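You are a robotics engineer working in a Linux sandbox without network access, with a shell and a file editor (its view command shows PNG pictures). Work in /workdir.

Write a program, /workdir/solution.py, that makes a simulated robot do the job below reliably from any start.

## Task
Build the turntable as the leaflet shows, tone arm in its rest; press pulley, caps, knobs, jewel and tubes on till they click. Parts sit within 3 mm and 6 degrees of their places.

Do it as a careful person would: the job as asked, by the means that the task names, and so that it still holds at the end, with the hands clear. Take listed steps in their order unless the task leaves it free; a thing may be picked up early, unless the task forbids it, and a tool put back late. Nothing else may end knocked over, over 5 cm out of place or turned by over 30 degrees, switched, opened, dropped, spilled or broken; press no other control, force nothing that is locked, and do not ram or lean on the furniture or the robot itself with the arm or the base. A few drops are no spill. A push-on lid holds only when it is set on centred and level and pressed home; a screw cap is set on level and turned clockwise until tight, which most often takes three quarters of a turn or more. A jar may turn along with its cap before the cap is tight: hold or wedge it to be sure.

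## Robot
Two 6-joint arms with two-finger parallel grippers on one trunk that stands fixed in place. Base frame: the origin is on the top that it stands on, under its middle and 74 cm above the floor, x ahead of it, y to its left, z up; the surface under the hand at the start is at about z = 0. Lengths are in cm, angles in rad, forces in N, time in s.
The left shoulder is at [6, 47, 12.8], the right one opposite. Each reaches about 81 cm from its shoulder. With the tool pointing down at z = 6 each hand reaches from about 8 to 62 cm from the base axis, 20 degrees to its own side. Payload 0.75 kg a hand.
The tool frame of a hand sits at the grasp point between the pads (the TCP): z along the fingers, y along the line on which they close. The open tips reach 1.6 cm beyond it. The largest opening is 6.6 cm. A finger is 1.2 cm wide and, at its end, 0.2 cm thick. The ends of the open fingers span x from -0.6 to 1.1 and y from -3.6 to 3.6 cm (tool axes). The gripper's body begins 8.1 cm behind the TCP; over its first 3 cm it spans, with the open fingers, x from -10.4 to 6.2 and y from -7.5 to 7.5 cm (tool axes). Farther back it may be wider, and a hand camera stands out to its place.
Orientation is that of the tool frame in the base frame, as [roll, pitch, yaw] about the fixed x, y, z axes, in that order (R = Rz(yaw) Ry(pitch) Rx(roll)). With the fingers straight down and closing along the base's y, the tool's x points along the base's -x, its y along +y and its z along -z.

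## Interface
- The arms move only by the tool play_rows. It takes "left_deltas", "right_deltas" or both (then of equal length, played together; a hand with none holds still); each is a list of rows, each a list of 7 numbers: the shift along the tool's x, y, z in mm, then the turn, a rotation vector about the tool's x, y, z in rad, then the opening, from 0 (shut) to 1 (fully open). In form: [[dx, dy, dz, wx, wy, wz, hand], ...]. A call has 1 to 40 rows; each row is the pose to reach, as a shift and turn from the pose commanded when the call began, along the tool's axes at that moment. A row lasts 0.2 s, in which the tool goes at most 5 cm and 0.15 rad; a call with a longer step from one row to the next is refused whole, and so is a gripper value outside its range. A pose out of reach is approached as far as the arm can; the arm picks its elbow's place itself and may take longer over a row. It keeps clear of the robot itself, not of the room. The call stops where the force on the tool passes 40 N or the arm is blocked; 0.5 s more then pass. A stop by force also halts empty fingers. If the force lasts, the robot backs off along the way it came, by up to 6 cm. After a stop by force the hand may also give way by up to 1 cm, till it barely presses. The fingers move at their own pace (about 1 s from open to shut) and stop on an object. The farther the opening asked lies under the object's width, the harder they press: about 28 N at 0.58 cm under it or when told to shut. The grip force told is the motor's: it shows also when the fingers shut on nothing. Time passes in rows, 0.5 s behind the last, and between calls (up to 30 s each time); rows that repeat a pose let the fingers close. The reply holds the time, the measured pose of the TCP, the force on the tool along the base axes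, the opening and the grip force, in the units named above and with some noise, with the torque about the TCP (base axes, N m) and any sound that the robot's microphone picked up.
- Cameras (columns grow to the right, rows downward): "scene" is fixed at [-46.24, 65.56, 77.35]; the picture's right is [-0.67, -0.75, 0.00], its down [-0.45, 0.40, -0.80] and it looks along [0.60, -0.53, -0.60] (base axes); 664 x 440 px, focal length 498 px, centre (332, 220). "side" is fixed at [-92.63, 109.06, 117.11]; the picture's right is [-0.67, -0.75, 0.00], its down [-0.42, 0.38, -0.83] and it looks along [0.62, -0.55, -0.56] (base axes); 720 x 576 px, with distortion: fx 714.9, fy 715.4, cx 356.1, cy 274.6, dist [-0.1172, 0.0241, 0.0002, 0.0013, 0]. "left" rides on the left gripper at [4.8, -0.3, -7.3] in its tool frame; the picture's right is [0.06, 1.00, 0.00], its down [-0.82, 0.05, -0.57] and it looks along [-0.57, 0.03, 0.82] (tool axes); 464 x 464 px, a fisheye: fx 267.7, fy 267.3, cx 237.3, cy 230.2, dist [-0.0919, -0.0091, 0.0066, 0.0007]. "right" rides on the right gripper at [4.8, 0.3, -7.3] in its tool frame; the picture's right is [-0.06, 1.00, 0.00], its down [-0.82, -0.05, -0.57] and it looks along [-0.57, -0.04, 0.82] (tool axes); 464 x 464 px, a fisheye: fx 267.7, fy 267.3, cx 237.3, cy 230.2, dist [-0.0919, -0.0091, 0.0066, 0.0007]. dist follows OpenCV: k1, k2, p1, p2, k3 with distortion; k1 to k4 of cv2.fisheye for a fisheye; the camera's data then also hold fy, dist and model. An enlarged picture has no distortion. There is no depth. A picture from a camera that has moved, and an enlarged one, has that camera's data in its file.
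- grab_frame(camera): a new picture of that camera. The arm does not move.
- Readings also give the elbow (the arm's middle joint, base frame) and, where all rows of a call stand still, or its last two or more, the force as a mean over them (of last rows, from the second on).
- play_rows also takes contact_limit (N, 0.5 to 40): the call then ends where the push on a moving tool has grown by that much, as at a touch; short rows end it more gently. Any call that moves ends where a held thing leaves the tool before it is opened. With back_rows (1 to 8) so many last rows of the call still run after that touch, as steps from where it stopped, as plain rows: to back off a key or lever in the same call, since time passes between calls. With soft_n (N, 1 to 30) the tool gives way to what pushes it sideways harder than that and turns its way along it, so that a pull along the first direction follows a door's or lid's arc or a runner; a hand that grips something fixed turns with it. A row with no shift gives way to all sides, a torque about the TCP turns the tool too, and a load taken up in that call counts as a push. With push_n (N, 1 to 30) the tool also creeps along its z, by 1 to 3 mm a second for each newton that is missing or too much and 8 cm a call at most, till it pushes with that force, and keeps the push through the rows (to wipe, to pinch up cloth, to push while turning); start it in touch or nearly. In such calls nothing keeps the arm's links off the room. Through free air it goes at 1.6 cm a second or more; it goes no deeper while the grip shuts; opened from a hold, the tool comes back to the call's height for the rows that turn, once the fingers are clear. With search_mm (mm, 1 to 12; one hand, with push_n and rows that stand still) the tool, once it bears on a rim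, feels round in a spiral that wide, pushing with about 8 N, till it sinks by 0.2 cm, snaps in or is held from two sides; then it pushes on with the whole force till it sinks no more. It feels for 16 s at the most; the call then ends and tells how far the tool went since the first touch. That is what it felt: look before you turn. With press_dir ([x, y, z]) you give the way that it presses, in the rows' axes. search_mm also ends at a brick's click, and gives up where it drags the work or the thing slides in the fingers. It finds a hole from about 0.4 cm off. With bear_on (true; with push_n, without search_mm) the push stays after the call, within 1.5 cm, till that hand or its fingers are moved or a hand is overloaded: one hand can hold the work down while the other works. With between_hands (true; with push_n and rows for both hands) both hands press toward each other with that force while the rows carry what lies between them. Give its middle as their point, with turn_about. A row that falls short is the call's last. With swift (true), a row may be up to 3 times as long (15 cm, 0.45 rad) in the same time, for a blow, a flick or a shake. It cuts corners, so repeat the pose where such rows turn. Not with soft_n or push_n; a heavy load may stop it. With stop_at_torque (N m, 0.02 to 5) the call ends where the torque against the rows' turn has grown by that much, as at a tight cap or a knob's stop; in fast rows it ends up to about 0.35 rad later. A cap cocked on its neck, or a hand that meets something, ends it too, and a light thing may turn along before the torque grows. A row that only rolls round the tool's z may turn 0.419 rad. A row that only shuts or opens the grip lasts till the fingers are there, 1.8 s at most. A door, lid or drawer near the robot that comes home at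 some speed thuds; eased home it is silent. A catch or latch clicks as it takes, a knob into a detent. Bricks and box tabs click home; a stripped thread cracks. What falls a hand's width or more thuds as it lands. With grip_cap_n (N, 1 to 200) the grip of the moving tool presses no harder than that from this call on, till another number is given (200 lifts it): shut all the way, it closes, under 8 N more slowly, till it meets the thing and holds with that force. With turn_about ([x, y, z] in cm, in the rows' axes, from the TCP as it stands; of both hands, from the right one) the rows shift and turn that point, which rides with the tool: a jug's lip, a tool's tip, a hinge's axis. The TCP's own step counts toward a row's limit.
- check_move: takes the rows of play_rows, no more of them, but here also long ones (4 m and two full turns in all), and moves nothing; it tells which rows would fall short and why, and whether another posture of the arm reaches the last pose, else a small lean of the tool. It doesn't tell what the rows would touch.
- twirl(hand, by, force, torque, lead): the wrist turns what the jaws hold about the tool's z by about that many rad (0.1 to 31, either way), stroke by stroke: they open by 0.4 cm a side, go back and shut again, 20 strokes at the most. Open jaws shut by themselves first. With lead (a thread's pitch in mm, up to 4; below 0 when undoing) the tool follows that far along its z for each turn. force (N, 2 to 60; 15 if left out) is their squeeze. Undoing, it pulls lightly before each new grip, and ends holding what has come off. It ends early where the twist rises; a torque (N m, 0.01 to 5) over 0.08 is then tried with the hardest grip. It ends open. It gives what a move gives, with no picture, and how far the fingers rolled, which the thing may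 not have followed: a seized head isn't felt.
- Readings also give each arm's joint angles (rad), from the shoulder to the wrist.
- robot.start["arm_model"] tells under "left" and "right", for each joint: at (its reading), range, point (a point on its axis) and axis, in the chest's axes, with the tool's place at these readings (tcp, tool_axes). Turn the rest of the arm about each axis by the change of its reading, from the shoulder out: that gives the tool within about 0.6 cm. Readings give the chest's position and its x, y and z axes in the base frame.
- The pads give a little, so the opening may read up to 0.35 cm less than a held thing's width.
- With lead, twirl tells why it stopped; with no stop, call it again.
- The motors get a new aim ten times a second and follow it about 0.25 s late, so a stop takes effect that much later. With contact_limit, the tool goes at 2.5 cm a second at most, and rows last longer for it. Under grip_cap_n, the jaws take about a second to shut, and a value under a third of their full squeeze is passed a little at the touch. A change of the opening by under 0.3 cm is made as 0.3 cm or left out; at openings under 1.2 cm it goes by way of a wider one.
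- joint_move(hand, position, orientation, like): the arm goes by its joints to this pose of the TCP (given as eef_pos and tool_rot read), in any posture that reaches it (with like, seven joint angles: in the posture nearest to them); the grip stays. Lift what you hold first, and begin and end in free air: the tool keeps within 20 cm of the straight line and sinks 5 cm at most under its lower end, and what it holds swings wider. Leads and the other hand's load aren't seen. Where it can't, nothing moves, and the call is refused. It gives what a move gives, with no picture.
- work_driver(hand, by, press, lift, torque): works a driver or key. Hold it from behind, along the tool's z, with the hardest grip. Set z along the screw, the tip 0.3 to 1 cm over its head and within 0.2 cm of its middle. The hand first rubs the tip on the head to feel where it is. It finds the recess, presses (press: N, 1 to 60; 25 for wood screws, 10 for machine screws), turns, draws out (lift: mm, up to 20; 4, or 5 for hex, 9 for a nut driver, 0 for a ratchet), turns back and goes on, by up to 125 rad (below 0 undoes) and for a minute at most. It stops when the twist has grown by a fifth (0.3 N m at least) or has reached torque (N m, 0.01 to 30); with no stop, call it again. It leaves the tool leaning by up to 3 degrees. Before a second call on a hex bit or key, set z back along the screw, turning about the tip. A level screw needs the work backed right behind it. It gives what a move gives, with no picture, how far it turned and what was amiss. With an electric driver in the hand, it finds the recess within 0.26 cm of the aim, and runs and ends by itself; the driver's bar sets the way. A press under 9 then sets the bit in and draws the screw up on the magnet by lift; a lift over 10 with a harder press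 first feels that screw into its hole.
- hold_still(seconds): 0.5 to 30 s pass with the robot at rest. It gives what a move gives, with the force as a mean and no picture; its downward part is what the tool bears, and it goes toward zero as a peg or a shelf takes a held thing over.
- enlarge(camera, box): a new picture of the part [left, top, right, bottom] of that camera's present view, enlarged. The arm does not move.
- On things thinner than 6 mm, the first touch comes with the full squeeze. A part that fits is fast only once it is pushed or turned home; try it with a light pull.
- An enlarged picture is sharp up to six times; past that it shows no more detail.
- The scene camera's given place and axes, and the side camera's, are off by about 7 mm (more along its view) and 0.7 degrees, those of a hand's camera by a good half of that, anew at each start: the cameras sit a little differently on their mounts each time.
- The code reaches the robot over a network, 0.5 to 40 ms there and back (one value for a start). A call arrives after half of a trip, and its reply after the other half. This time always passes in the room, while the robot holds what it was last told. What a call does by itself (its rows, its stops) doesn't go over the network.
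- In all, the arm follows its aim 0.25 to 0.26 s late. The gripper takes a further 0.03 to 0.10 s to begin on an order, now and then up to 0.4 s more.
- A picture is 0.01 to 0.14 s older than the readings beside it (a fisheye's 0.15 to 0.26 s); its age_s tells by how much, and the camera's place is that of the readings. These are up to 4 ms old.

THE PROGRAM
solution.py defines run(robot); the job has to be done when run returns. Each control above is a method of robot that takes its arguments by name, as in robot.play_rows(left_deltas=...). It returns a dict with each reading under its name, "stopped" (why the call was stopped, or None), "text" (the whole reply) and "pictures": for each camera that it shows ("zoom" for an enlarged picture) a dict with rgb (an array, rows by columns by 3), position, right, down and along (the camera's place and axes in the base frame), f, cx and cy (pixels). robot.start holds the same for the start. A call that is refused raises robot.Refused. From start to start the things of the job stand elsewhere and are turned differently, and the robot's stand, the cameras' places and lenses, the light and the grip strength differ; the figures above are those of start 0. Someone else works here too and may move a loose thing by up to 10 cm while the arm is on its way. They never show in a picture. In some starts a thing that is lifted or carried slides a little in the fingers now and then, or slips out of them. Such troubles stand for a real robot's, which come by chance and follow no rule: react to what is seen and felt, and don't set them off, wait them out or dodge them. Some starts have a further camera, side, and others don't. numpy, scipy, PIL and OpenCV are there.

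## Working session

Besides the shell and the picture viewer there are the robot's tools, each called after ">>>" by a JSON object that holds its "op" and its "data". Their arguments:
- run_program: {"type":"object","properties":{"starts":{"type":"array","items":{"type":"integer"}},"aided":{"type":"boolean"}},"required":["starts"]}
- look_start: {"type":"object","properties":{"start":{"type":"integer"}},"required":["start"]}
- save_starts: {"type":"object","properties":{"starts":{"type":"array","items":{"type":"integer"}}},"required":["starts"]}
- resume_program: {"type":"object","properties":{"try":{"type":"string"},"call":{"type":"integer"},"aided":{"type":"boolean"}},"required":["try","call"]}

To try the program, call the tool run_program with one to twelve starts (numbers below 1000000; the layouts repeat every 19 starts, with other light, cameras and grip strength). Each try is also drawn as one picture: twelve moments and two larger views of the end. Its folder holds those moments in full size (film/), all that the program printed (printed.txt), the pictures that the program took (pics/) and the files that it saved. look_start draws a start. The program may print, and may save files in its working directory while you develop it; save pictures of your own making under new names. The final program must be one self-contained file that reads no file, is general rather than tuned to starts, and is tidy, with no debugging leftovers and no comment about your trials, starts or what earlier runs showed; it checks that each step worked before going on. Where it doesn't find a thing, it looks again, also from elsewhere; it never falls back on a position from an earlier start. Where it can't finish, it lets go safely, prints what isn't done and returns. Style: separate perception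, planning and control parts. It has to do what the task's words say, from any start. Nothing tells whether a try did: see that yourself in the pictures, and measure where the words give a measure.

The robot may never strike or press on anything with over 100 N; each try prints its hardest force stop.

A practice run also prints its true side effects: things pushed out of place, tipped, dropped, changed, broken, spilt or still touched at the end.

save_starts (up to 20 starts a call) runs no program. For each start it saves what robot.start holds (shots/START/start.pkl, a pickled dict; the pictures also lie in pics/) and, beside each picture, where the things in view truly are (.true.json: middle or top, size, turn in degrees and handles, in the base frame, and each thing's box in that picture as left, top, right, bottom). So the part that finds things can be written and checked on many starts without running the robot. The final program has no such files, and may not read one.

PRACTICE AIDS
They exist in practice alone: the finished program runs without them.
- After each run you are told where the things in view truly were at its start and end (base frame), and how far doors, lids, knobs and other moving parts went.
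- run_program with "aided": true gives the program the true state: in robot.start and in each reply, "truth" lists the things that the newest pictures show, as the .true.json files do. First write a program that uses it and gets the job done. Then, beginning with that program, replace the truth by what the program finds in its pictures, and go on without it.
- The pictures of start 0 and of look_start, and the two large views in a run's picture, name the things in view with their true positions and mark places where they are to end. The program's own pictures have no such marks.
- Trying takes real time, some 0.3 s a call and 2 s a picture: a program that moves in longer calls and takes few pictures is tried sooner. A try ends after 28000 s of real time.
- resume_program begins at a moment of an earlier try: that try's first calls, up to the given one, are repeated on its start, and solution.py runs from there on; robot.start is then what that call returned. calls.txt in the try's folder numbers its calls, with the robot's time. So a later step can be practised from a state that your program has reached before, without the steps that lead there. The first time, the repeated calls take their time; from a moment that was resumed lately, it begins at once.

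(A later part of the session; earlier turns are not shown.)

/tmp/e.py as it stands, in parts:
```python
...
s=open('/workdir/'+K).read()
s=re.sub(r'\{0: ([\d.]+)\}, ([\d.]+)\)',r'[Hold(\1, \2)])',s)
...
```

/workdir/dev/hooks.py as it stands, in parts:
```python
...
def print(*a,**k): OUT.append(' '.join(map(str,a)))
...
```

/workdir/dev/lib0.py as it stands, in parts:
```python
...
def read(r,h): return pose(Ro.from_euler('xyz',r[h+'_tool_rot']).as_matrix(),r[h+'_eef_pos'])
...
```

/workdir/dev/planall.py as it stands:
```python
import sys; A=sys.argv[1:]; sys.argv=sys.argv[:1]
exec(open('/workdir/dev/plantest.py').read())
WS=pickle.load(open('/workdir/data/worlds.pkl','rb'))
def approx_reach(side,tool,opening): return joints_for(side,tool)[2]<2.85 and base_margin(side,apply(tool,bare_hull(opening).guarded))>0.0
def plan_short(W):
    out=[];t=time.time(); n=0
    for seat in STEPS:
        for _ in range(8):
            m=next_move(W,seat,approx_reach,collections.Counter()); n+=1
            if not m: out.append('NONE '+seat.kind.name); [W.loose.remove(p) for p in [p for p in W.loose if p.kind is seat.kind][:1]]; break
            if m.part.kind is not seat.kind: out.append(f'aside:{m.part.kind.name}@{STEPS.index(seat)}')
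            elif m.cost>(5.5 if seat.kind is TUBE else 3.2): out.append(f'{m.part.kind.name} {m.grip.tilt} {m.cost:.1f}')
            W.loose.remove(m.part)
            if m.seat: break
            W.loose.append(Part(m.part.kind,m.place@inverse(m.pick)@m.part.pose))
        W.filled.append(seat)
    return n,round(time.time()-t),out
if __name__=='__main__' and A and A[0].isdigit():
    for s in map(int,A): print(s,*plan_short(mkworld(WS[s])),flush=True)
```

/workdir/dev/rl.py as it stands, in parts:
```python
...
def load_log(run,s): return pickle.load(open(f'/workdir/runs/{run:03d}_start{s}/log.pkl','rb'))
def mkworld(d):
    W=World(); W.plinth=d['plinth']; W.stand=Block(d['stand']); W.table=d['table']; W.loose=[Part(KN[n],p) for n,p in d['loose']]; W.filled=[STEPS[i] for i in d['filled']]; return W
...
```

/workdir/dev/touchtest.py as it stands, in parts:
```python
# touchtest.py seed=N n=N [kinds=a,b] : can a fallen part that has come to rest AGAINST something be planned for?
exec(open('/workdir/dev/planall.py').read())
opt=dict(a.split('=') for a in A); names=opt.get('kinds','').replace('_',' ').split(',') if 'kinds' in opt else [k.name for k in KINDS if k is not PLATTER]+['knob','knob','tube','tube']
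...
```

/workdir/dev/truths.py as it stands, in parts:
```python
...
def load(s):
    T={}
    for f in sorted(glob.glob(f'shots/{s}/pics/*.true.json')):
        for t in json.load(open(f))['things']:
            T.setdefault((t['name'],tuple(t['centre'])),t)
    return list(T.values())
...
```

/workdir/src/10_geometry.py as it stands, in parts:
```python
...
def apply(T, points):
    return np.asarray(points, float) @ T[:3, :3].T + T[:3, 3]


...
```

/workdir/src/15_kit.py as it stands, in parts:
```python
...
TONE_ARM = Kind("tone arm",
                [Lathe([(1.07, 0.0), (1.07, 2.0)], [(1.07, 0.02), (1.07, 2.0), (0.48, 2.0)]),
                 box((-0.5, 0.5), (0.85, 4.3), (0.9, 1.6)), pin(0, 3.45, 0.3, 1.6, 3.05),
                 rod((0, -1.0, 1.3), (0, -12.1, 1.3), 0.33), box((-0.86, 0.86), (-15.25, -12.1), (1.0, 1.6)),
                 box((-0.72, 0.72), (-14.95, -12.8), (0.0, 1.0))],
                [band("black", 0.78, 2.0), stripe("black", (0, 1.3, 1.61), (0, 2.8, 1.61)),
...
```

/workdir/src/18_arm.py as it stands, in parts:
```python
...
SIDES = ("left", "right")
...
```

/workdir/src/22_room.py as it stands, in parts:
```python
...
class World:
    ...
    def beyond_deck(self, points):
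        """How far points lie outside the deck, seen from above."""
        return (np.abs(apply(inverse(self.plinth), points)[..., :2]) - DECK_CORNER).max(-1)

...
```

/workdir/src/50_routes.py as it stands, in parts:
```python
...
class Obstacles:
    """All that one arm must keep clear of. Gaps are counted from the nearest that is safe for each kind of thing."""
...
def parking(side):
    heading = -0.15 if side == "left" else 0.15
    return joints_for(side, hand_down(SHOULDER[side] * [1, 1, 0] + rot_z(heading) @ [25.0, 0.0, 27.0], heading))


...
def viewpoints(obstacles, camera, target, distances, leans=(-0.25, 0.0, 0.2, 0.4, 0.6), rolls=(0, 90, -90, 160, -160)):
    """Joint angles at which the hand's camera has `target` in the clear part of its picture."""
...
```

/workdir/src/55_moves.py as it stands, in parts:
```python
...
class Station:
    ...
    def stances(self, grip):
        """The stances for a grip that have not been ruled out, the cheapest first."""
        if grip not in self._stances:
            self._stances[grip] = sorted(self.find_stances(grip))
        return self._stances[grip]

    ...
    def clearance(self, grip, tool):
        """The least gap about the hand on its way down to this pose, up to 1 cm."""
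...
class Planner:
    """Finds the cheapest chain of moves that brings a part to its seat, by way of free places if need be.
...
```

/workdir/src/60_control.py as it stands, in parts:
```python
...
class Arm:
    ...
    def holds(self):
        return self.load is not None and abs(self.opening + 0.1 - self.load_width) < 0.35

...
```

```bash
cd /workdir && head -34 runs/044_start69/dev.txt | cut -c1-150; cat src/50_routes.py; cat dev/at.py
```

```text
 search survey 20 -> [] calls 65
0 motor call 67
 move tone arm left 90 0 up relay [47.61, 13.32, 1.52] cost 2.51 cpu 3
 hover 0.58 [47.4, 13.38, 1.51]
   ! 79 put_down stopped in row 8 (left hand): the held thing left the tool; the commanded pose is now the  None
motor: the left hand does not hold the part; trying again
   jump left 82 [-0.91, -1.41, 0.33, -0.02, 0.01, -0.17]
  hint tone arm t0 [43.6, 15.0, 6.2]  e0.26 c0.52 g0.84=0.40 call 94
  hint tone arm t90 [46.0, 11.4, 1.1]  e0.30 c0.61 g0.51=0.41 call 98
  verdict 1 tone arm t0 [46.1, 11.6, 1.5]  0.54 0.01 call 101
  verdict 2 tone arm t0 [46.1, 11.6, 1.5]  0.59 0.06 call 105
 search search_tiles ['tone arm'] -> [] calls 17
 search find_again ['tone arm'] -> [] calls 24
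 move  left 0 0 up seat [12.33, 24.53, 2.33] cost 1.14 cpu 24
 hover 0.62 [12.11, 24.07, 2.31]
 hover 0.63 [12.11, 24.08, 2.35]
   ! 112 insert stopped in row 8 (left hand): the held thing left the tool; the commanded pose is now the  None
motor: the left hand does not hold the part; trying again
   jump left 115 [-0.15, -0.56, -0.52, -0.09, -0.12, 0.23]
  hint motor t90 [8.5, 24.5, 1.6]  e0.47 c0.70 g0.86=0.60 call 119
  verdict 1 motor t90 [8.5, 24.3, 1.6]  0.66 0.15 call 122
  verdict 2 motor t90 [8.5, 24.3, 1.5]  0.65 0.13 call 126
 search find_again ['motor'] -> [] calls 12
 move  left 0 45 ly seat [8.46, 24.25, 1.49] cost 4.14 cpu 7
 hover 0.08 [7.92, 22.71, 1.6]
 hover 0.06 [8.46, 24.27, 1.49]
  hint motor t90 [2.2, 22.5, 1.6]  e0.54 c0.72 g0.80=0.63 call 133
  verdict 1 motor t90 [2.2, 22.3, 1.7]  0.69 0.11 call 136
  verdict 2 motor t90 [2.3, 22.2, 1.5]  0.64 0.1 call 140
 search find_again ['motor'] -> [] calls 10
 move  left 0 45 ly seat [2.3, 22.21, 1.52] cost 4.14 cpu 7
 hover 0.66 [2.17, 22.3, 1.67]
 held 0.5 [0.04, 0.06, -0.09] [-1.0, -1.0, 1.0]
 down [-0.04, 0.0, 2.73] [2.0, 1.07, 0.89, 0.65, 0.36, 0.18] [-0.06, -0.07]
# =============================================================================
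# Planning: clearance, routes and viewpoints
# =============================================================================

CRUISE_GAP = 2.0      # kept from everything between two places
LOWEST_CRUISE = 7.0   # of the empty hand above the table, which clears any part that is not where it was seen
LONGEST_REACH = 59.6  # from the shoulder to the wrist
EASY_BEND = 2.09      # of the wrist, well short of its stop


class Hull:
    """What moves with the tool, in its frame: the fingers, the hand's body and any load."""

    BODY_POINTS = np.concatenate([solid.surface(1.5) for solid in HAND_BODY])
    GUARDED_BODY = np.concatenate([solid.edges(None, 1.0)[0] for solid in HAND_BODY[::2]])     # what the robot watches

    def __init__(self, opening, load=()):
        self.near = fingers(round(opening, 1)) + list(load)
        self.points = np.concatenate([self.BODY_POINTS] + [solid.surface(0.6) for solid in self.near])
        self.guarded = np.concatenate([self.GUARDED_BODY] + [solid.corners for solid in self.near[:4]])
        self.loaded = bool(load)


@functools.lru_cache(maxsize=64)
def bare_hull(opening):
    return Hull(opening)


class Obstacles:
    """All that one arm must keep clear of. Gaps are counted from the nearest that is safe for each kind of thing."""

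    FOOTING = 0.3     # the fingertips may come this much nearer to what they reach down to
    MARGIN = 0.8      # by which the furniture may be nearer than it is thought to be

    def __init__(self, side, world, without=None):
        things = world.things(without)
        self.side, self.table = side, world.table
        self.points = np.concatenate([np.zeros((0, 3))] + [solid.surface(0.3) for solid in things if solid.slim])
        self.broad = moved([solid for solid in things if not solid.slim] + BASE_PLATES, pose(-self.FOOTING * UP))
        self.furniture = world.furniture() + other_arm(side)
        self.finger_margin = self.MARGIN
        if without is not None:     # where the part is, the furniture is not
            self.finger_margin = nearest(self.furniture, apply(without.pose, without.kind.points), self.MARGIN)

    def from_walls(self, points):
        (_, back), (right, left) = self.table
        return min(back - points[:, 0].max(), left - points[:, 1].max(), points[:, 1].min() - right)

    def gap(self, q, hull, most=CRUISE_GAP):
        """The clearance of the arm at these joint angles, up to `most`."""
        _, joints, T = joint_frames(self.side, q)
        hand = apply(T, hull.points)
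        knee = SHOULDER[self.side] + 30.0 * rot_z(q[0]) @ rot_y(q[1])[:, 2]
        links = np.array([knee, *np.linspace(joints[2], joints[3], 6)])
        most = min(most, hand[:, 2].min() + self.FOOTING, self.from_walls(hand) - 1.0, self.from_walls(links) - 2.5)
        most = min(most, base_margin(self.side, apply(T, hull.guarded)) + 0.7)
        for points, margin in zip(np.split(hand, [len(hull.BODY_POINTS)]), (self.MARGIN, self.finger_margin)):
            most = nearest(self.furniture, points, most + margin) - margin
        most = nearest(self.furniture + self.broad, links, most + 4.0) - 4.0
        most = nearest(self.broad, hand, most)
        points = apply(inverse(T), self.points[np.abs(self.points - T[:3, 3]).max(1) < 24])
        most = nearest(hull.near, points, most)
        return nearest(HAND_BODY, points, most + 0.5) - 0.5


def straight(side, start, end, step=1.0):
    """Joint angles along a straight move of the tool, without its start."""
    whole = difference(end, start)
    count = max(1, math.ceil(np.linalg.norm(whole[:3]) / step), math.ceil(np.linalg.norm(whole[3:]) / 0.05))
    return [joints_for(side, nudged(start, whole * k / count)) for k in range(1, count + 1)]


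def raised(side, T, height, widest=math.inf):
    """T brought up to this height. It sets out in the plane between the fingers, slants away from the arm's base
    if that is near, and is drawn in as far as the arm's length, the bend of its wrist or `widest` asks."""
    most_bend = max(joints_for(side, T)[4] + 0.005, EASY_BEND)
    rise, away = max(height - T[2, 3], 0.0), (T[:3, 3] - SHOULDER[side]) * [1, 1, 0]
    edgewise = unit(np.cross(T[:3, 1], UP))
    slant = np.clip(min(0.7 * rise, 2 * (15.0 - np.linalg.norm(away))), 0.0, 4.0) * (T[2, 3] < 10.0)
    sideways = T[:3, 1] * [-1, -1, 0] * T[2, 1] / max(1 - T[2, 1] ** 2, 0.4) * min(rise, 1.5)
    T = shifted(T, UP * rise + sideways + edgewise * (edgewise @ unit(away)) * slant)
    wrist = T[:3, 3] - WRIST_TO_TOOL * T[:3, 2] - SHOULDER[side]
    out = math.hypot(wrist[0], wrist[1])
    allowed = min(out, widest, math.sqrt(max(LONGEST_REACH ** 2 - wrist[2] ** 2, 1.0)))
    for left in np.arange(allowed, 0.0, -0.25):
        drawn_in = shifted(T, wrist * [1, 1, 0] * (left / out - 1))
        if joints_for(side, drawn_in)[4] < most_bend:
            return drawn_in
    return T


def rising(side, T, height):
    """Joint angles from T up to this height."""
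    knee = raised(side, T, min(height, T[2, 3] + 5.0))
    return [joints_for(side, T)] + straight(side, T, knee) + straight(side, knee, raised(side, T, height))


def route(obstacles, start, goal, hull):
    """Joint angles from `start` straight up, across at the least height that is clear, and straight down to `goal`."""
    side = obstacles.side
    ends = tool_pose(side, start), tool_pose(side, goal)
    lowest = min(T[2, 3] for T in ends)
    if not hull.loaded and np.linalg.norm((ends[0] - ends[1])[:2, 3]) > 3.0:
        lowest = max(lowest, *(T[2, 3] - apply(T, hull.points)[:, 2].min() + LOWEST_CRUISE for T in ends))
    options = [(height, widest) for widest in (math.inf, 42.0, 30.0) for height in np.arange(lowest, 36.0, 2.0)]
    options.sort(key=lambda option: option[0] + max(60.0 - option[1], 0.0) / 3)
    slack = 0.01 + np.max([[0.04, 0.0, 0.1, 0.04, 0.0, 0.04], *np.subtract([start, goal], JOINT_HIGH),
                           *np.subtract(JOINT_LOW, [start, goal])], 0)
    best = (-math.inf, None)
    for height, widest in options:
        rises = [rising(side, T, height) for T in ends]
        turns = [joints_for(side, raised(side, T, height, widest)) for T in ends]
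        corners = [rises[0][-1], *turns, rises[1][-1]]
        across = [q for a, b in zip(corners, corners[1:]) for q in swing(side, a, b)]
        if not all(within_limits(q, slack) for q in rises[0] + turns + rises[1]):
            continue
        least = CRUISE_GAP
        for q in across[::-2] + [corners[0]]:
            least = obstacles.gap(q, hull, least)
            if least <= best[0]:
                break
        else:
            best = least, rises[0] + across + rises[1][::-1]
            if least > CRUISE_GAP - 1e-6:
                break
    return best[1] if best[0] > 0.2 else None


def swing(side, start, end):
    """Joint angles from `start` (left out) to `end`, all joints moving evenly."""
    count = math.ceil(np.abs((end - start) * [40, 40, 30, 14, 14, 8]).max() + 1e-9)
    return list(np.linspace(start, end, count + 1)[1:])


def paced(side, path, speed=3.6):
    """The path in rows of at most `speed` cm that start and end gently."""
    poses = [tool_pose(side, q) for q in path]
    steps = [difference(b, a) for a, b in zip(poses, poses[1:])]
    along = np.cumsum([0.0] + [max(np.linalg.norm(step[:3]), 31 * np.linalg.norm(step[3:])) for step in steps])
    first, last, step = [0.0], [along[-1]], speed / 8
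    while last[-1] - first[-1] > 2 * step:
        last.append(last[-1] - step)
        first.append(first[-1] + step)
        step = min(step * 1.8, speed)
    if last[-1] - first[-1] > step:
        first.append((first[-1] + last[-1]) / 2)
    return list(np.stack([np.interp(first[1:] + last[::-1], along, angles) for angles in np.transpose(path)], 1))


def parking(side):
    heading = -0.15 if side == "left" else 0.15
    return joints_for(side, hand_down(SHOULDER[side] * [1, 1, 0] + rot_z(heading) @ [25.0, 0.0, 27.0], heading))


def other_arm(side):
    """The solids of the other arm, which is parked while this one works."""
    other = SIDES[side == "left"]
    return whole_arm(other, parking(other))


def viewpoints(obstacles, camera, target, distances, leans=(-0.25, 0.0, 0.2, 0.4, 0.6), rolls=(0, 90, -90, 160, -160)):
    """Joint angles at which the hand's camera has `target` in the clear part of its picture."""
    side, hull = obstacles.side, bare_hull(FULL_OPENING)
    for distance, lean, roll in itertools.product(distances, leans, rolls):
        turn = hand_down(target, heading_to(side, target), lean)[:3, :3] @ rot_z(math.radians(roll))
        q = joints_for(side, pose(target - turn @ (camera[:3, 3] + distance * unit(np.array([-0.15, 0.0, 1.0]))), turn))
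        if within_limits(q) and q[2] < 2.55 and obstacles.gap(q, hull) > CRUISE_GAP - 1e-6:
            yield q


class Coverage:
    """How badly each place on the table still needs to be looked at."""

    def __init__(self, world, about=None):
        self.world = world
        self.cells = level_grid(((-6.0, 72.0), TABLE_AREA[1]), 2.0, 1.0)
        if about is None:
            self.need = np.where(inside(self.cells, ((1.0, 62.0), (-66.0, 72.0))), 1.0, 0.1)
        else:
            self.need = 0.003 + np.exp(-((self.cells - about)[..., :2] ** 2).sum(-1) / 300)
        self.tried = []

    def open_need(self):
        flat = self.cells.reshape(-1, 3)
        taken = np.min([solid.distance(flat - 0.7 * UP) for solid in self.world.furniture() + BASE_PLATES
                        + self.world.things()], 0) < 0.0
        return self.need * ~taken.reshape(self.need.shape) * inside(self.cells, self.world.table, 3.0)

    def quality(self, view, q, solids):
        """How well each cell would show to the camera of `view` at these joint angles, 0 to 1."""
        camera = tool_pose(view.side, q) @ view.model.camera
        to_eye = camera[:3, 3] - self.cells
        worth = np.clip(4 * unit(to_eye)[..., 2] - 2.3, 0, 1) * np.clip((66 - np.linalg.norm(to_eye, axis=-1)) / 15, 0, 1)
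        worth *= view.sample(~widened(~view.clear, 12), self.cells, camera) * view.picture.shows(
            apply(inverse(camera), self.cells), 14.0)
        worth[worth > 0] *= ~hidden_by(solids, camera[:3, 3], self.cells[worth > 0] - 0.9 * UP)
        return worth

    def best_view(self, views, obstacles, scenery):
        """The arm and joint angles for the next look. The arguments hold, by arm, any view of its camera,
        its obstacles and the solids that may stand in its camera's way."""
        need = self.open_need()
        target = self.cells[np.unravel_index(np.argmax(cv2.GaussianBlur(need, (0, 0), 3)), need.shape)]
        options = []
        for side in SIDES:
            for q in viewpoints(obstacles[side], views[side].model.camera, target, (40.0, 28.0)):
                seen_before = sum(side == other and np.abs(q - past).max() < 0.3 for other, past in self.tried)
                options.append(((need * self.quality(views[side], q, scenery[side])).sum() / 4 ** seen_before, side, q))
        self.need *= 1 - 0.3 * np.exp(-((self.cells - target) ** 2).sum(-1) / 100)
        if not options:
            return None
        self.tried.append(max(options, key=lambda option: option[0])[1:])
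        return self.tried[-1]

    def strike(self, view, solids, unknown):
        """Takes off what the view has shown, but for the places of the spots that are still unknown."""
        self.need *= 1 - 0.97 * self.quality(view, view.model.true_joints(view.read), solids)
        for spot in unknown:
            close = np.linalg.norm(self.cells - spot.point, axis=-1) < 3.0
            self.need[close] = np.maximum(self.need[close], 3.0 / len(self.tried))


# at.py run start:first:last:x,y,z:r[:count] ... : crops of the pictures that show a point, one row each
import sys; A=sys.argv[1:]; sys.argv=sys.argv[:1]
exec(open('/workdir/dev/rl.py').read())
ims=[]; Ls={}; N=6
for a in A[1:]:
    s,n0,n1,p,r,*c=a.split(':'); s=int(s); p=np.array(eval(p),float); c=int(c[0]) if c else N
    if s not in Ls: Ls={s:load_log(int(A[0]),s)}
    good=[]
    for l in Ls[s]:
        if int(n0)<=l['n']<=int(n1) and l['what'] in('look','zoom'):
            d=l['view']; m=ArmModel(d['h'],d['nominal']); m.set(l['errors']); cam=tool_pose(d['h'],m.true_joints(d['q']))@m.camera
            pic=load_pic(l['zoom'] if l['what']=='zoom' else d['c']); loc=apply(inverse(cam),p)
            if pic.shows(loc,10) and not hidden_by(mkworld(l['world']).things()[:1],cam[:3,3],p[None])[0]: good.append((min(pic.scale(loc),50+1e-3*pic.scale(loc)),l))
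    good=sorted(sorted(good,key=lambda g:-g[0])[:c],key=lambda g:g[1]['n'])
    ims+=[crop(l,p,float(r),230,f"{s}:{l['n']} {l['what']}") for _,l in good]
sheet(ims,N)
```

View /workdir/runs/044_start69/film.png

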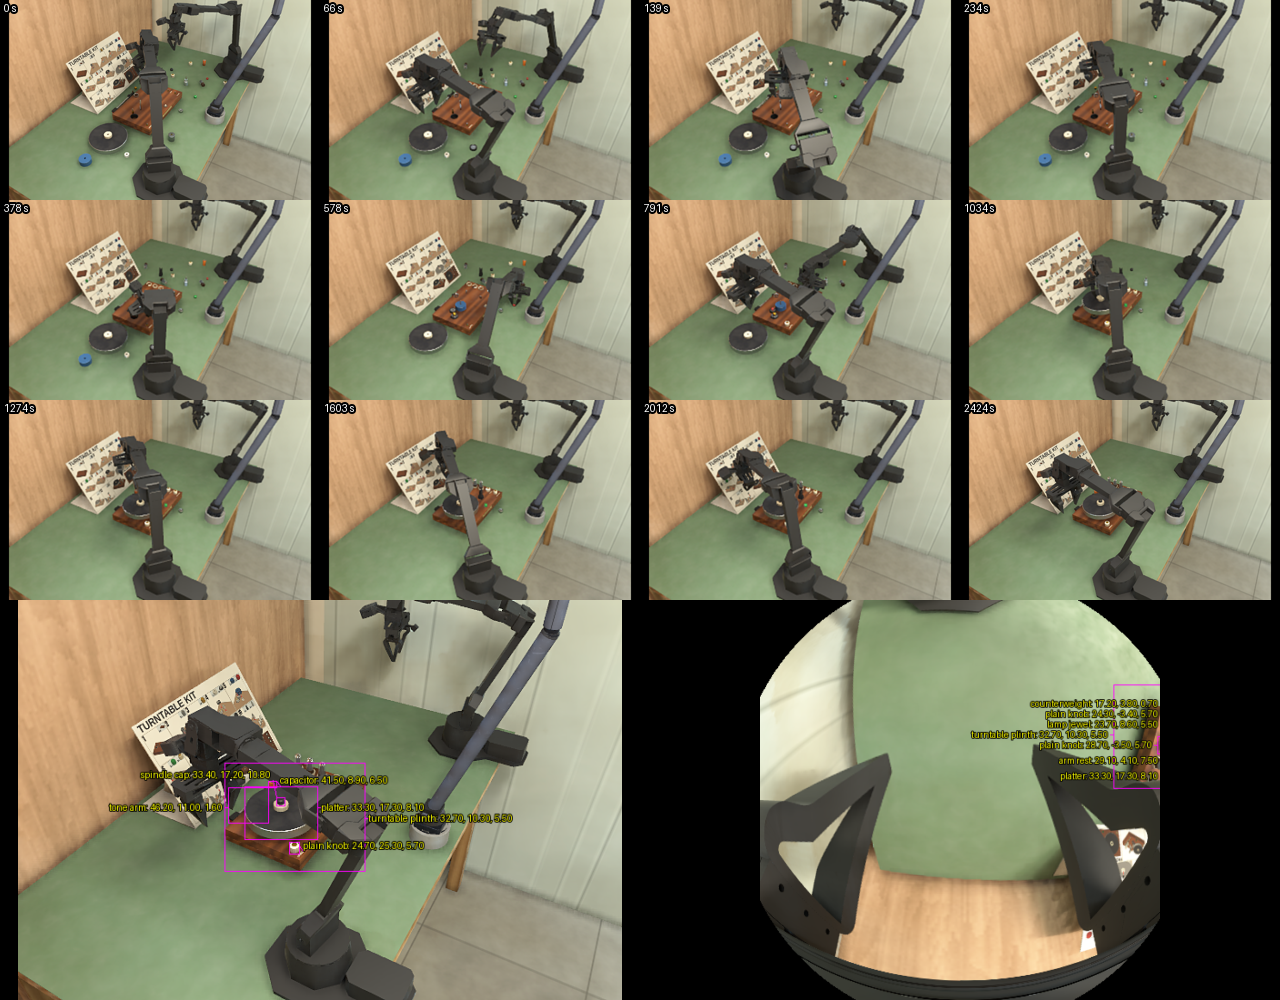

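```bash
cd /workdir && tail -22 runs/044_start69/dev.txt | cut -c1-200; python3 dev/at.py 44 69:60:106:46.5,12,1:9:6 69:685:760:50,8,1:9:6; cat src/65_rig.py; sed -n 200,232p src/15_kit.py
```

```text
  hint tone arm t0 [46.1, 11.4, 1.5]  e0.37 c0.89 g0.67=0.54 call 905
  verdict 1 tone arm t0 [46.3, 13.3, 1.5]  0.52 0.06 call 908
  verdict 2 tone arm t0 [46.3, 13.3, 1.5]  0.5 0.02 call 912
  verdict 3 tone arm t0 [46.4, 13.4, 1.5]  0.48 0.03 call 916
  verdict 3 tone arm t0 [46.4, 13.4, 1.5]  0.48 0.03 call 916
  verdict 4 tone arm t0 [46.2, 12.9, 1.5]  0.46 0.02 call 919
  verdict 5 tone arm t0 [46.2, 12.9, 1.5]  0.47 0.02 call 922
 search find_again ['tone arm'] -> [] calls 162
tone arm: it seems to lie out of reach; trying again
  hint tone arm t133 [53.4, 5.8, 1.2]  e0.35 c0.54 g0.99=0.49 call 935
  hint tone arm t133 [53.4, 5.7, 1.2]  e0.37 c0.68 g0.97=0.54 call 936
  verdict 1 tone arm t133 [53.4, 5.2, 1.2]  0.58 0.04 call 941
  verdict 2 tone arm t0 [53.6, 3.4, 1.5]  0.45 0.03 call 945
  verdict 3 tone arm t0 [53.6, 3.4, 1.5]  0.44 0.02 call 949
  verdict 3 tone arm t0 [53.6, 3.4, 1.5]  0.44 0.02 call 949
   jump left 950 [0.33, -0.68, -1.27, -0.08, -0.07, -0.42]
  verdict 4 tone arm t90 [53.6, 9.3, 1.1]  0.48 0.01 call 954
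  verdict 5 tone arm t90 [53.6, 9.3, 1.1]  0.47 0.01 call 958
 search search_tiles ['tone arm'] -> [] calls 31
 search find_again ['tone arm'] -> [] calls 36
Stopped: the tone arm cannot be reached.
Not done: tone arm, counterweight
class Rig:
    """Both arms with their cameras. One arm works at a time, while the other is parked."""

    def __init__(self, robot, world):
        self.robot, self.world = robot, world
        start = robot.start
        self.models = {side: ArmModel(side, inverse(read_pose(start, side)) @ camera_pose(start["pictures"][side]))
                       for side in SIDES}
        self.arms = {side: Arm(robot, side, self.models[side]) for side in SIDES}
        self.working = None
        self.answers = {}      # what the robot has said about reaching poses

    def begin(self):
        for side in sorted(SIDES, key=lambda side: -abs(self.arms[side].pose[1, 3])):
            self.arms[side].jump(parking(side))

    def listen(self):
        for arm in self.arms.values():
            arm.clicked = False

    @property
    def clicked(self):
        """Whether there has been a click since the robot began to listen."""
        return any(arm.clicked for arm in self.arms.values())

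    def obstacles(self, side, without=None):
        return Obstacles(side, self.world, without)

    def scenery(self, side, without=None):
        """The known solids that may stand in the way of this arm's camera."""
        return self.world.furniture() + BASE_PLATES + self.world.things(without) + other_arm(side)

    def use(self, side):
        """Parks any other arm that has been working, and returns this one."""
        if self.working not in (None, side):
            self.travel(self.working, parking(self.working))
        self.working = side
        return self.arms.get(side)

    def in_reach(self, side, tool, opening):
        """Whether the robot lets the tool go there; near its own body it is asked."""
        arm, q, hull = self.arms[side], joints_for(side, tool), bare_hull(opening)
        if not within_limits(arm.model.read_joints(q), 0.04):
            return False
        if (q[2] < 2.72 and base_margin(side, apply(tool, hull.guarded)) > 2.5
                and nearest(MAST, apply(tool, hull.points), 2.0) >= 2.0):
            return True
        key = side, *np.round(q, 3), opening
        if key not in self.answers:
            self.use(None)
            descent = rising(side, tool, 16.0)[::-1]
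            path = [*np.linspace(arm.joints, descent[0], 16)[1:], *descent[1:]]
            rows = unwound(arm.rows_to([arm.model.read_joints(q) for q in path], opening / FULL_OPENING))
            try:
                answer = self.robot.check_move(**{f"{side}_deltas": rows})["text"]
                self.answers[key] = "reaches the last pose" not in answer
            except self.robot.Refused:
                return base_margin(side, apply(tool, hull.guarded)) > 0.5
        return self.answers[key]

    def travel(self, side, goal):
        arm = self.use(side)
        if not arm.aim_known:
            arm.reach(raised(side, arm.pose, max(arm.pose[2, 3] + 3.0, 16.0)))
            arm.jump(arm.read)
        hull = Hull(max(arm.opening, arm.jaws * FULL_OPENING), arm.load.solids if arm.load else ())
        path = route(self.obstacles(side), arm.joints, goal, hull)
        if path is None:
            raise Trouble(f"no clear way for the {side} arm")
        arm.follow(paced(side, path), rest=2)
        miss = np.linalg.norm(difference(arm.pose, tool_pose(side, goal))[:3])
        if miss > 4.0:
            arm.jump(arm.read)
            raise Trouble(f"the {side} arm has not come where it was sent")
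        if miss > 0.8:
            arm.jump(arm.aim)
            arm.follow([goal], rest=2)

    def look(self, side):
        arm = self.arms[side]
        picture = Picture(self.robot.grab_frame(camera=side)["pictures"][side])
        return View(arm.model, arm.read, arm.opening, picture)

    def zoom(self, view, point, radius):
        """An enlarged picture of a ball about a point of the base frame. The arm must not have moved since the view."""
        local = apply(inverse(view.camera), point)
        size = view.picture.size[0]
        half = np.clip(1.1 * radius * view.picture.scale(local), size / 12, size / 2)
        middle = np.clip(view.picture.project(local), half, size - half)
        box = np.round([*(middle - half), *(middle + half)]).astype(int).tolist()
        return Picture(self.robot.enlarge(camera=view.side, box=box)["pictures"]["zoom"])


            [box((-0.94, 0.94), (-1.2, 1.2), (0.0, 2.05)), box((-0.8, 0.8), (-0.56, 0.56), (2.05, 4.8)),
             *[Block([(side * x, y, z) for y in (-0.56, 0.56)
                      for x, z in ((0.5, 4.8), (0.8, 4.8), (0.8, 5.82), (0.5, 5.5))]) for side in (1, -1)]],
            [stripe("black", (x, y, 2.1), (x, y, 4.7)) for x, y in ((0.81, 0), (-0.81, 0), (0, 0.57), (0, -0.57))]
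            + [stripe("black", (-0.6, y, z), (0.6, y, z))
               for y, z in ((1.21, 1.0), (-1.21, 1.0), (0.9, 2.06), (-0.9, 2.06), (0.0, 4.81))]
            + [stripe("black", (x, -0.4, 5.68), (x, 0.4, 5.68)) for x in (0.65, -0.65)],
            [Hold(1.12, 3.0), Hold(1.6, 3.0, 90)], turns=2, rests=(UPRIGHT, LYING, LYING @ rot_z(math.pi / 2)))
PILLAR = Kind("arm pillar",
              [Lathe([(1.3, 0.0), (1.3, 2.4), (0.9, 3.0), (0.9, 3.98)], [(0.45, 0.0), (1.3, 0.05), (1.3, 2.4), (0.9, 3.98)]),
               pin(0, 0, 0.35, 3.98, 5.78)],
              [band("steel", 0.63, 3.98), band("steel", 0.08, 5.78)], [Hold(2.6, 1.3)], polished=True,
              lying_paint=gleam("steel", 1.3, 0.0, 2.4) + gleam("steel", 0.9, 3.0, 3.98) + gleam("steel", 0.35, 3.98, 5.56))
TONE_ARM = Kind("tone arm",
                [Lathe([(1.07, 0.0), (1.07, 2.0)], [(1.07, 0.02), (1.07, 2.0), (0.48, 2.0)]),
                 box((-0.5, 0.5), (0.85, 4.3), (0.9, 1.6)), pin(0, 3.45, 0.3, 1.6, 3.05),
                 rod((0, -1.0, 1.3), (0, -12.1, 1.3), 0.33), box((-0.86, 0.86), (-15.25, -12.1), (1.0, 1.6)),
                 box((-0.72, 0.72), (-14.95, -12.8), (0.0, 1.0))],
                [band("black", 0.78, 2.0), stripe("black", (0, 1.3, 1.61), (0, 2.8, 1.61)),
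                 stripe("steel", (0, -2.0, 1.64), (0, -11.0, 1.64)), stripe("black", (0, -12.5, 1.61), (0, -15.0, 1.61)),
                 *[stripe("red", (x, -13.1, z), (x, -14.6, z)) for x, z in ((0.73, 0.45), (-0.73, 0.45), (0.0, -0.01))]],
                [Hold(2.14, 0.6, 90), Hold(2.14, 0.6, -90), *by_its_rod(0, 0.55, 0.28),
                 *[hold for roll in (45, -45, 90, -90, 135, -135) for hold in by_its_rod(roll, 0.38, 0.75)]], turns=1,
                rests=(*[rot_y(math.radians(roll)) for roll in (0, 90, -90, 133, -133)], rot([0.077, 0, 0]) @ UPSIDE_DOWN),
                lying_paint=[stripe(colour, (side * x, *start), (side * x, *end)) for side in (1, -1) for colour, x, start, end in (
                    ("steel", 0.34, (-4.0, 1.3), (-9.0, 1.3)), ("steel", 0.31, (3.45, 1.7), (3.45, 2.8)),
                    ("black", 0.51, (1.3, 1.25), (4.1, 1.25)), ("black", 1.08, (0.0, 0.2), (0.0, 1.8)),
                    ("black", 0.87, (-12.4, 1.3), (-15.0, 1.3)),
                    ("red", 0.73, (-13.0, 0.3), (-14.8, 0.3)), ("red", 0.73, (-13.0, 0.6), (-14.8, 0.6)))])
COUNTERWEIGHT = Kind("counterweight", wheel(1.25, 1.3, 0.435),
                     faces("steel", 0.8, 1.3), [Hold(2.5, 0.4)], reversible=True,
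                     lying_paint=gleam("steel", 1.25, 0.06, 1.24), polished=True)
```

View /tmp/a.png

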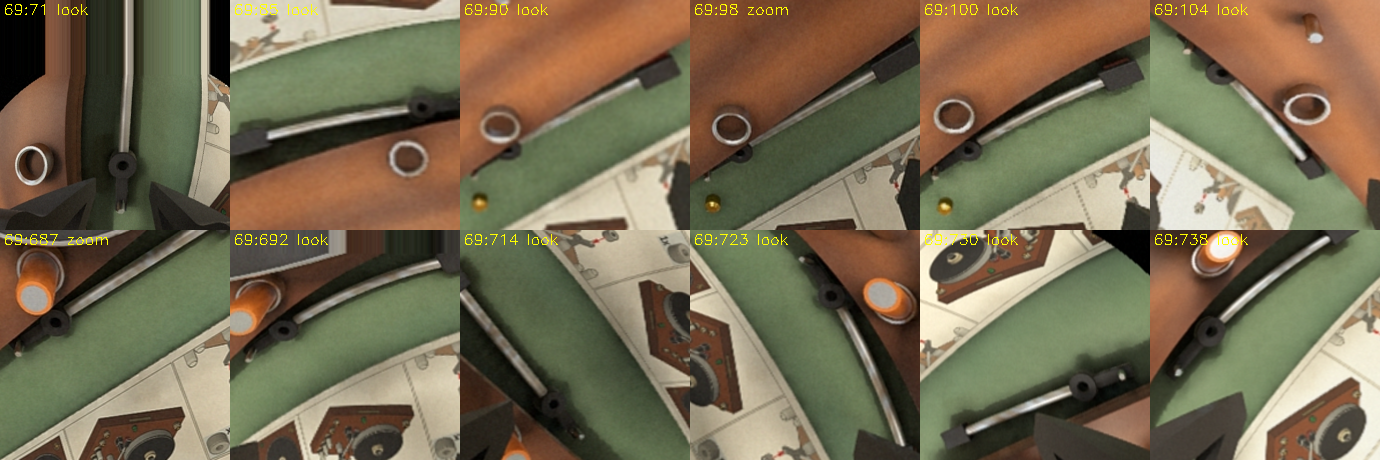

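```bash
cd /workdir && tail -12 runs/044_start69/calls.txt | cut -c1-250; sed -n 88,120p src/15_kit.py; cat src/20_hand.py; cat > /tmp/t10.py <<'EOF'
exec(open('/workdir/dev/planall.py').read())
C=pickle.load(open('/workdir/runs/044_start69/calls.pkl','rb'))
for i,c in list(enumerate(C,1))[-12:]:
    if 'read' in c: print(i,c['name'],c['side'],np.round(c['read'],2),np.round(c.get('aim2',0),2),c.get('stopped'))
print(parking('left').round(2))
L=load_log(44,69); l=[l for l in L if l['what']=='move'][1]; W=mkworld(l['world']); p=[p for p in W.loose if p.kind is TONE_ARM][0]
print(W.beyond_deck(apply(p.pose,np.array([[0,3.45,0],[0,0,0],[0,-14,0.]]))))
P=Planner(W,p,approx_reach,collections.Counter())
for g in P.grips:
    if S:=P.start.stances(g):
        c=max(P.start.clearance(g,s.tool) for s in S)
        if c>-0.25: print(g.side[0],TONE_ARM.holds.index(g.hold),g.tilt,round(c,2),end=' | ')
print()
del L
L=load_log(44,60); l=[l for l in L if l['n']<=535 and l['what']=='look'][-1]; W=mkworld(l['world'])
cam=l['view']['nominal']
for side in SIDES:
  for d in(21,28,35,42): print(side,d,len(list(viewpoints(Obstacles(side,W),cam,np.array([17.2,-35.7,2.9]),(d,),(0,.3,.6),(0,90,-90)))),len(list(viewpoints(Obstacles(side,W),cam,np.array([17.2,-35.7,2.9]),(d,),(-.6,-.3,.9),(0,90,-90,160,-160)))))
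EOF
python3 /tmp/t10.py
```

```text
948 2361.7 s grab_frame
949 2361.7 s enlarge
950 2399.2 s play_rows
951 2399.9 s joint_move
952 2401.0 s play_rows
953 2401.0 s grab_frame
954 2401.1 s enlarge
955 2409.8 s play_rows
956 2414.6 s play_rows
957 2414.6 s grab_frame
958 2414.6 s enlarge
959 2424.1 s play_rows


@dataclass(frozen=True, eq=False)
class Hold:
    """A place where the fingers can take a part."""
    width: float            # between the fingers
    height: float           # of the fingertips' ends above the part's foot
    spin: int = 0           # the way round the part (degrees)
    frame: np.ndarray = None      # that stands in for the part's own, if the hold is good for carrying only
    risk: float = 0.0       # what it costs to plan with this hold
    endwise: bool = False
    slope: float = 0.28     # the most that the line between the fingers may rise along its length


def by_its_ends(length, radius, skews=(0,)):
    """The holds on the two ends of a round part that lies. Those askew are set off towards its top, which is round."""
    lying = pose((0.0, radius, length / 2), turn_between([0.0, 1.0, 0.0], UP))
    return [Hold(length, max(radius - 0.5, 0.25), flip + skew, lying @ pose((skew / 75, 0.0, 0.0)), 2.3 if skew else 1.5, True)
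            for flip in (0, 180) for skew in skews]


def by_its_rod(roll, depth, slope):
    """The holds on the tone arm's rod, rolled about it by so many degrees, with the tips so far past its axis."""
    frame = pose((0.0, -4.5, 1.3), rot_y(math.radians(roll))) @ pose(-1.3 * UP)
    return [Hold(0.66, 1.3 - depth, spin, frame, 0.6, slope=slope) for spin in (90, -90)]


@dataclass(eq=False)
class Kind:
    """A kind of part. Its frame lies at its foot, z up along the axis by which it is fitted."""
    name: str
    solids: list
    paint: list
# =============================================================================
# The hand's shape, in the tool frame
# =============================================================================

TIP_X, TIP_Z = 0.33, 1.6      # middle of the fingertips' ends
PINCH = np.array([TIP_X, 0.0, TIP_Z - 0.3])     # the point of the tool that is put on a part's axis
FULL_OPENING = 6.6

# Sections through one shut finger, from the tip back: (z, least x, most x, inner y, outer y).
FINGER_SECTIONS = [(TIP_Z, -0.19, 0.85, -0.01, 0.04), (-2.0, -1.5, 1.62, 0.355, 1.51),
                   (-4.8, -3.2, 3.5, 0.6, 2.8), (-7.3, -2.8, 3.0, 0.5, 2.8)]

HAND_BODY = [box((-3.4, 3.6), (-7.7, 7.7), (-9.9, -7.35)),       # rail
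             box((-11.2, -3.0), (-2.5, 2.5), (-14.0, -9.0)),     # bracket
             box((-3.2, 3.2), (-3.5, 3.5), (-22.0, -9.9)),       # wrist
             box((3.0, 6.4), (-1.4, 1.4), (-9.6, -7.0))]         # camera


@functools.lru_cache(maxsize=64)
def fingers(opening):
    """The solids of both fingers; the first two are the tips, with the edges that the hand's camera sees."""
    solids = []
    for pair in zip(FINGER_SECTIONS, FINGER_SECTIONS[1:]):
        corners = np.array([(x, y + opening / 2, z) for z, x0, x1, y0, y1 in pair for y in (y0, y1) for x in (x0, x1)])
        solids += [Block(corners * [1, side, 1], [(0, 1), (0, 4), (3, 7)]) for side in (1, -1)]
    return solids


950 play_rows left [-0.7   0.6   0.87 -0.04  1.38 -1.67] [-0.69  0.58  0.85 -0.05  1.38 -1.68] None
951 joint_move left [-0.7   0.59  0.87 -0.04  1.38 -1.67] 0 None
952 play_rows left [-0.7   0.59  0.85 -0.05  1.37 -1.67] [-0.69  0.56  0.83 -0.05  1.38 -1.68] None
955 play_rows left [-0.14 -0.35  1.78 -0.04  1.7  -0.11] [-0.14 -0.37  1.78 -0.04  1.7  -0.11] None
956 play_rows right [0.8  0.49 1.23 0.03 0.83 1.57] [0.81 0.48 1.22 0.03 0.84 1.58] None
959 play_rows right [ 0.13 -0.36  1.8   0.01  1.72  0.02] [ 0.13 -0.37  1.8   0.02  1.72  0.01] None
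[-0.15 -0.35  1.79 -0.    1.7   0.  ]
[1.39  1.744 3.183]
l 2 0 -0.01 | l 2 12 -0.08 | l 2 20 -0.08 | l 3 0 -0.19 | l 3 -12 -0.06 | l 3 -20 -0.05 | l 3 -30 -0.11 | 
left 21 0 5
left 28 0 5
left 35 0 5
left 42 0 5
right 21 0 6
right 28 0 5
right 35 0 5
right 42 0 0
```

```bash
cd /workdir && for d in runs/043_* runs/044_start60 runs/044_start69; do echo $d $(tail -1 $d/calls.txt) "|" $(ls $d/film | tr '\n' ' ' | cut -c1-260) "|" $(tail -1 $d/dev.txt | cut -c1-60); done
```

```text
runs/043_start48 1116 2371.0 s play_rows | 00_0s.png 01_73s.png 02_122s.png 03_225s.png 04_386s.png 05_544s.png 06_848s.png 07_1107s.png 08_1366s.png 09_1692s.png 10_1977s.png 11_2371s.png | Not done: idler wheel, platter, spindle cap, arm rest, arm p
runs/043_start49 1294 2778.9 s play_rows | 00_0s.png 01_72s.png 02_138s.png 03_244s.png 04_385s.png 05_603s.png 06_978s.png 07_1219s.png 08_1519s.png 09_1872s.png 10_2303s.png 11_2779s.png | Not done: knob, platter, spindle cap, arm rest, arm pillar,
runs/043_start50 1340 3059.8 s play_rows | 00_0s.png 01_71s.png 02_146s.png 03_274s.png 04_433s.png 05_687s.png 06_1095s.png 07_1359s.png 08_1674s.png 09_2072s.png 10_2550s.png 11_3060s.png | Not done: motor pulley, idler wheel
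runs/043_start51 942 1894.4 s play_rows | 00_0s.png 01_52s.png 02_125s.png 03_179s.png 04_301s.png 05_422s.png 06_663s.png 07_915s.png 08_1134s.png 09_1329s.png 10_1645s.png 11_1894s.png | The turntable is built.
runs/043_start54 1165 2324.6 s play_rows | 00_0s.png 01_69s.png 02_146s.png 03_219s.png 04_339s.png 05_527s.png 06_805s.png 07_1055s.png 08_1301s.png 09_1520s.png 10_1889s.png 11_2325s.png | The turntable is built.
runs/043_start55 1082 2152.6 s play_rows | 00_0s.png 01_73s.png 02_127s.png 03_215s.png 04_346s.png 05_489s.png 06_756s.png 07_989s.png 08_1220s.png 09_1506s.png 10_1765s.png 11_2153s.png | The turntable is built.
runs/043_start57 285 609.4 s play_rows | 00_0s.png 01_32s.png 02_65s.png 03_104s.png 04_139s.png 05_169s.png 06_219s.png 07_266s.png 08_327s.png 09_408s.png 10_487s.png 11_609s.png | Not done: motor pulley, idler wheel, thrust bearing, drive d
runs/043_start58 1326 2698.0 s play_rows | 00_0s.png 01_69s.png 02_149s.png 03_246s.png 04_393s.png 05_608s.png 06_992s.png 07_1228s.png 08_1517s.png 09_1876s.png 10_2307s.png 11_2698s.png | Not done: spindle cap, counterweight
runs/044_start60 1339 2871.9 s play_rows | 00_0s.png 01_73s.png 02_145s.png 03_274s.png 04_425s.png 05_664s.png 06_973s.png 07_1204s.png 08_1497s.png 09_1947s.png 10_2412s.png 11_2872s.png | Not done: arm pillar, tone arm, counterweight
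runs/044_start69 959 2424.1 s play_rows | 00_0s.png 01_66s.png 02_139s.png 03_234s.png 04_378s.png 05_578s.png 06_791s.png 07_1034s.png 08_1274s.png 09_1603s.png 10_2012s.png 11_2424s.png | Not done: tone arm, counterweight
```

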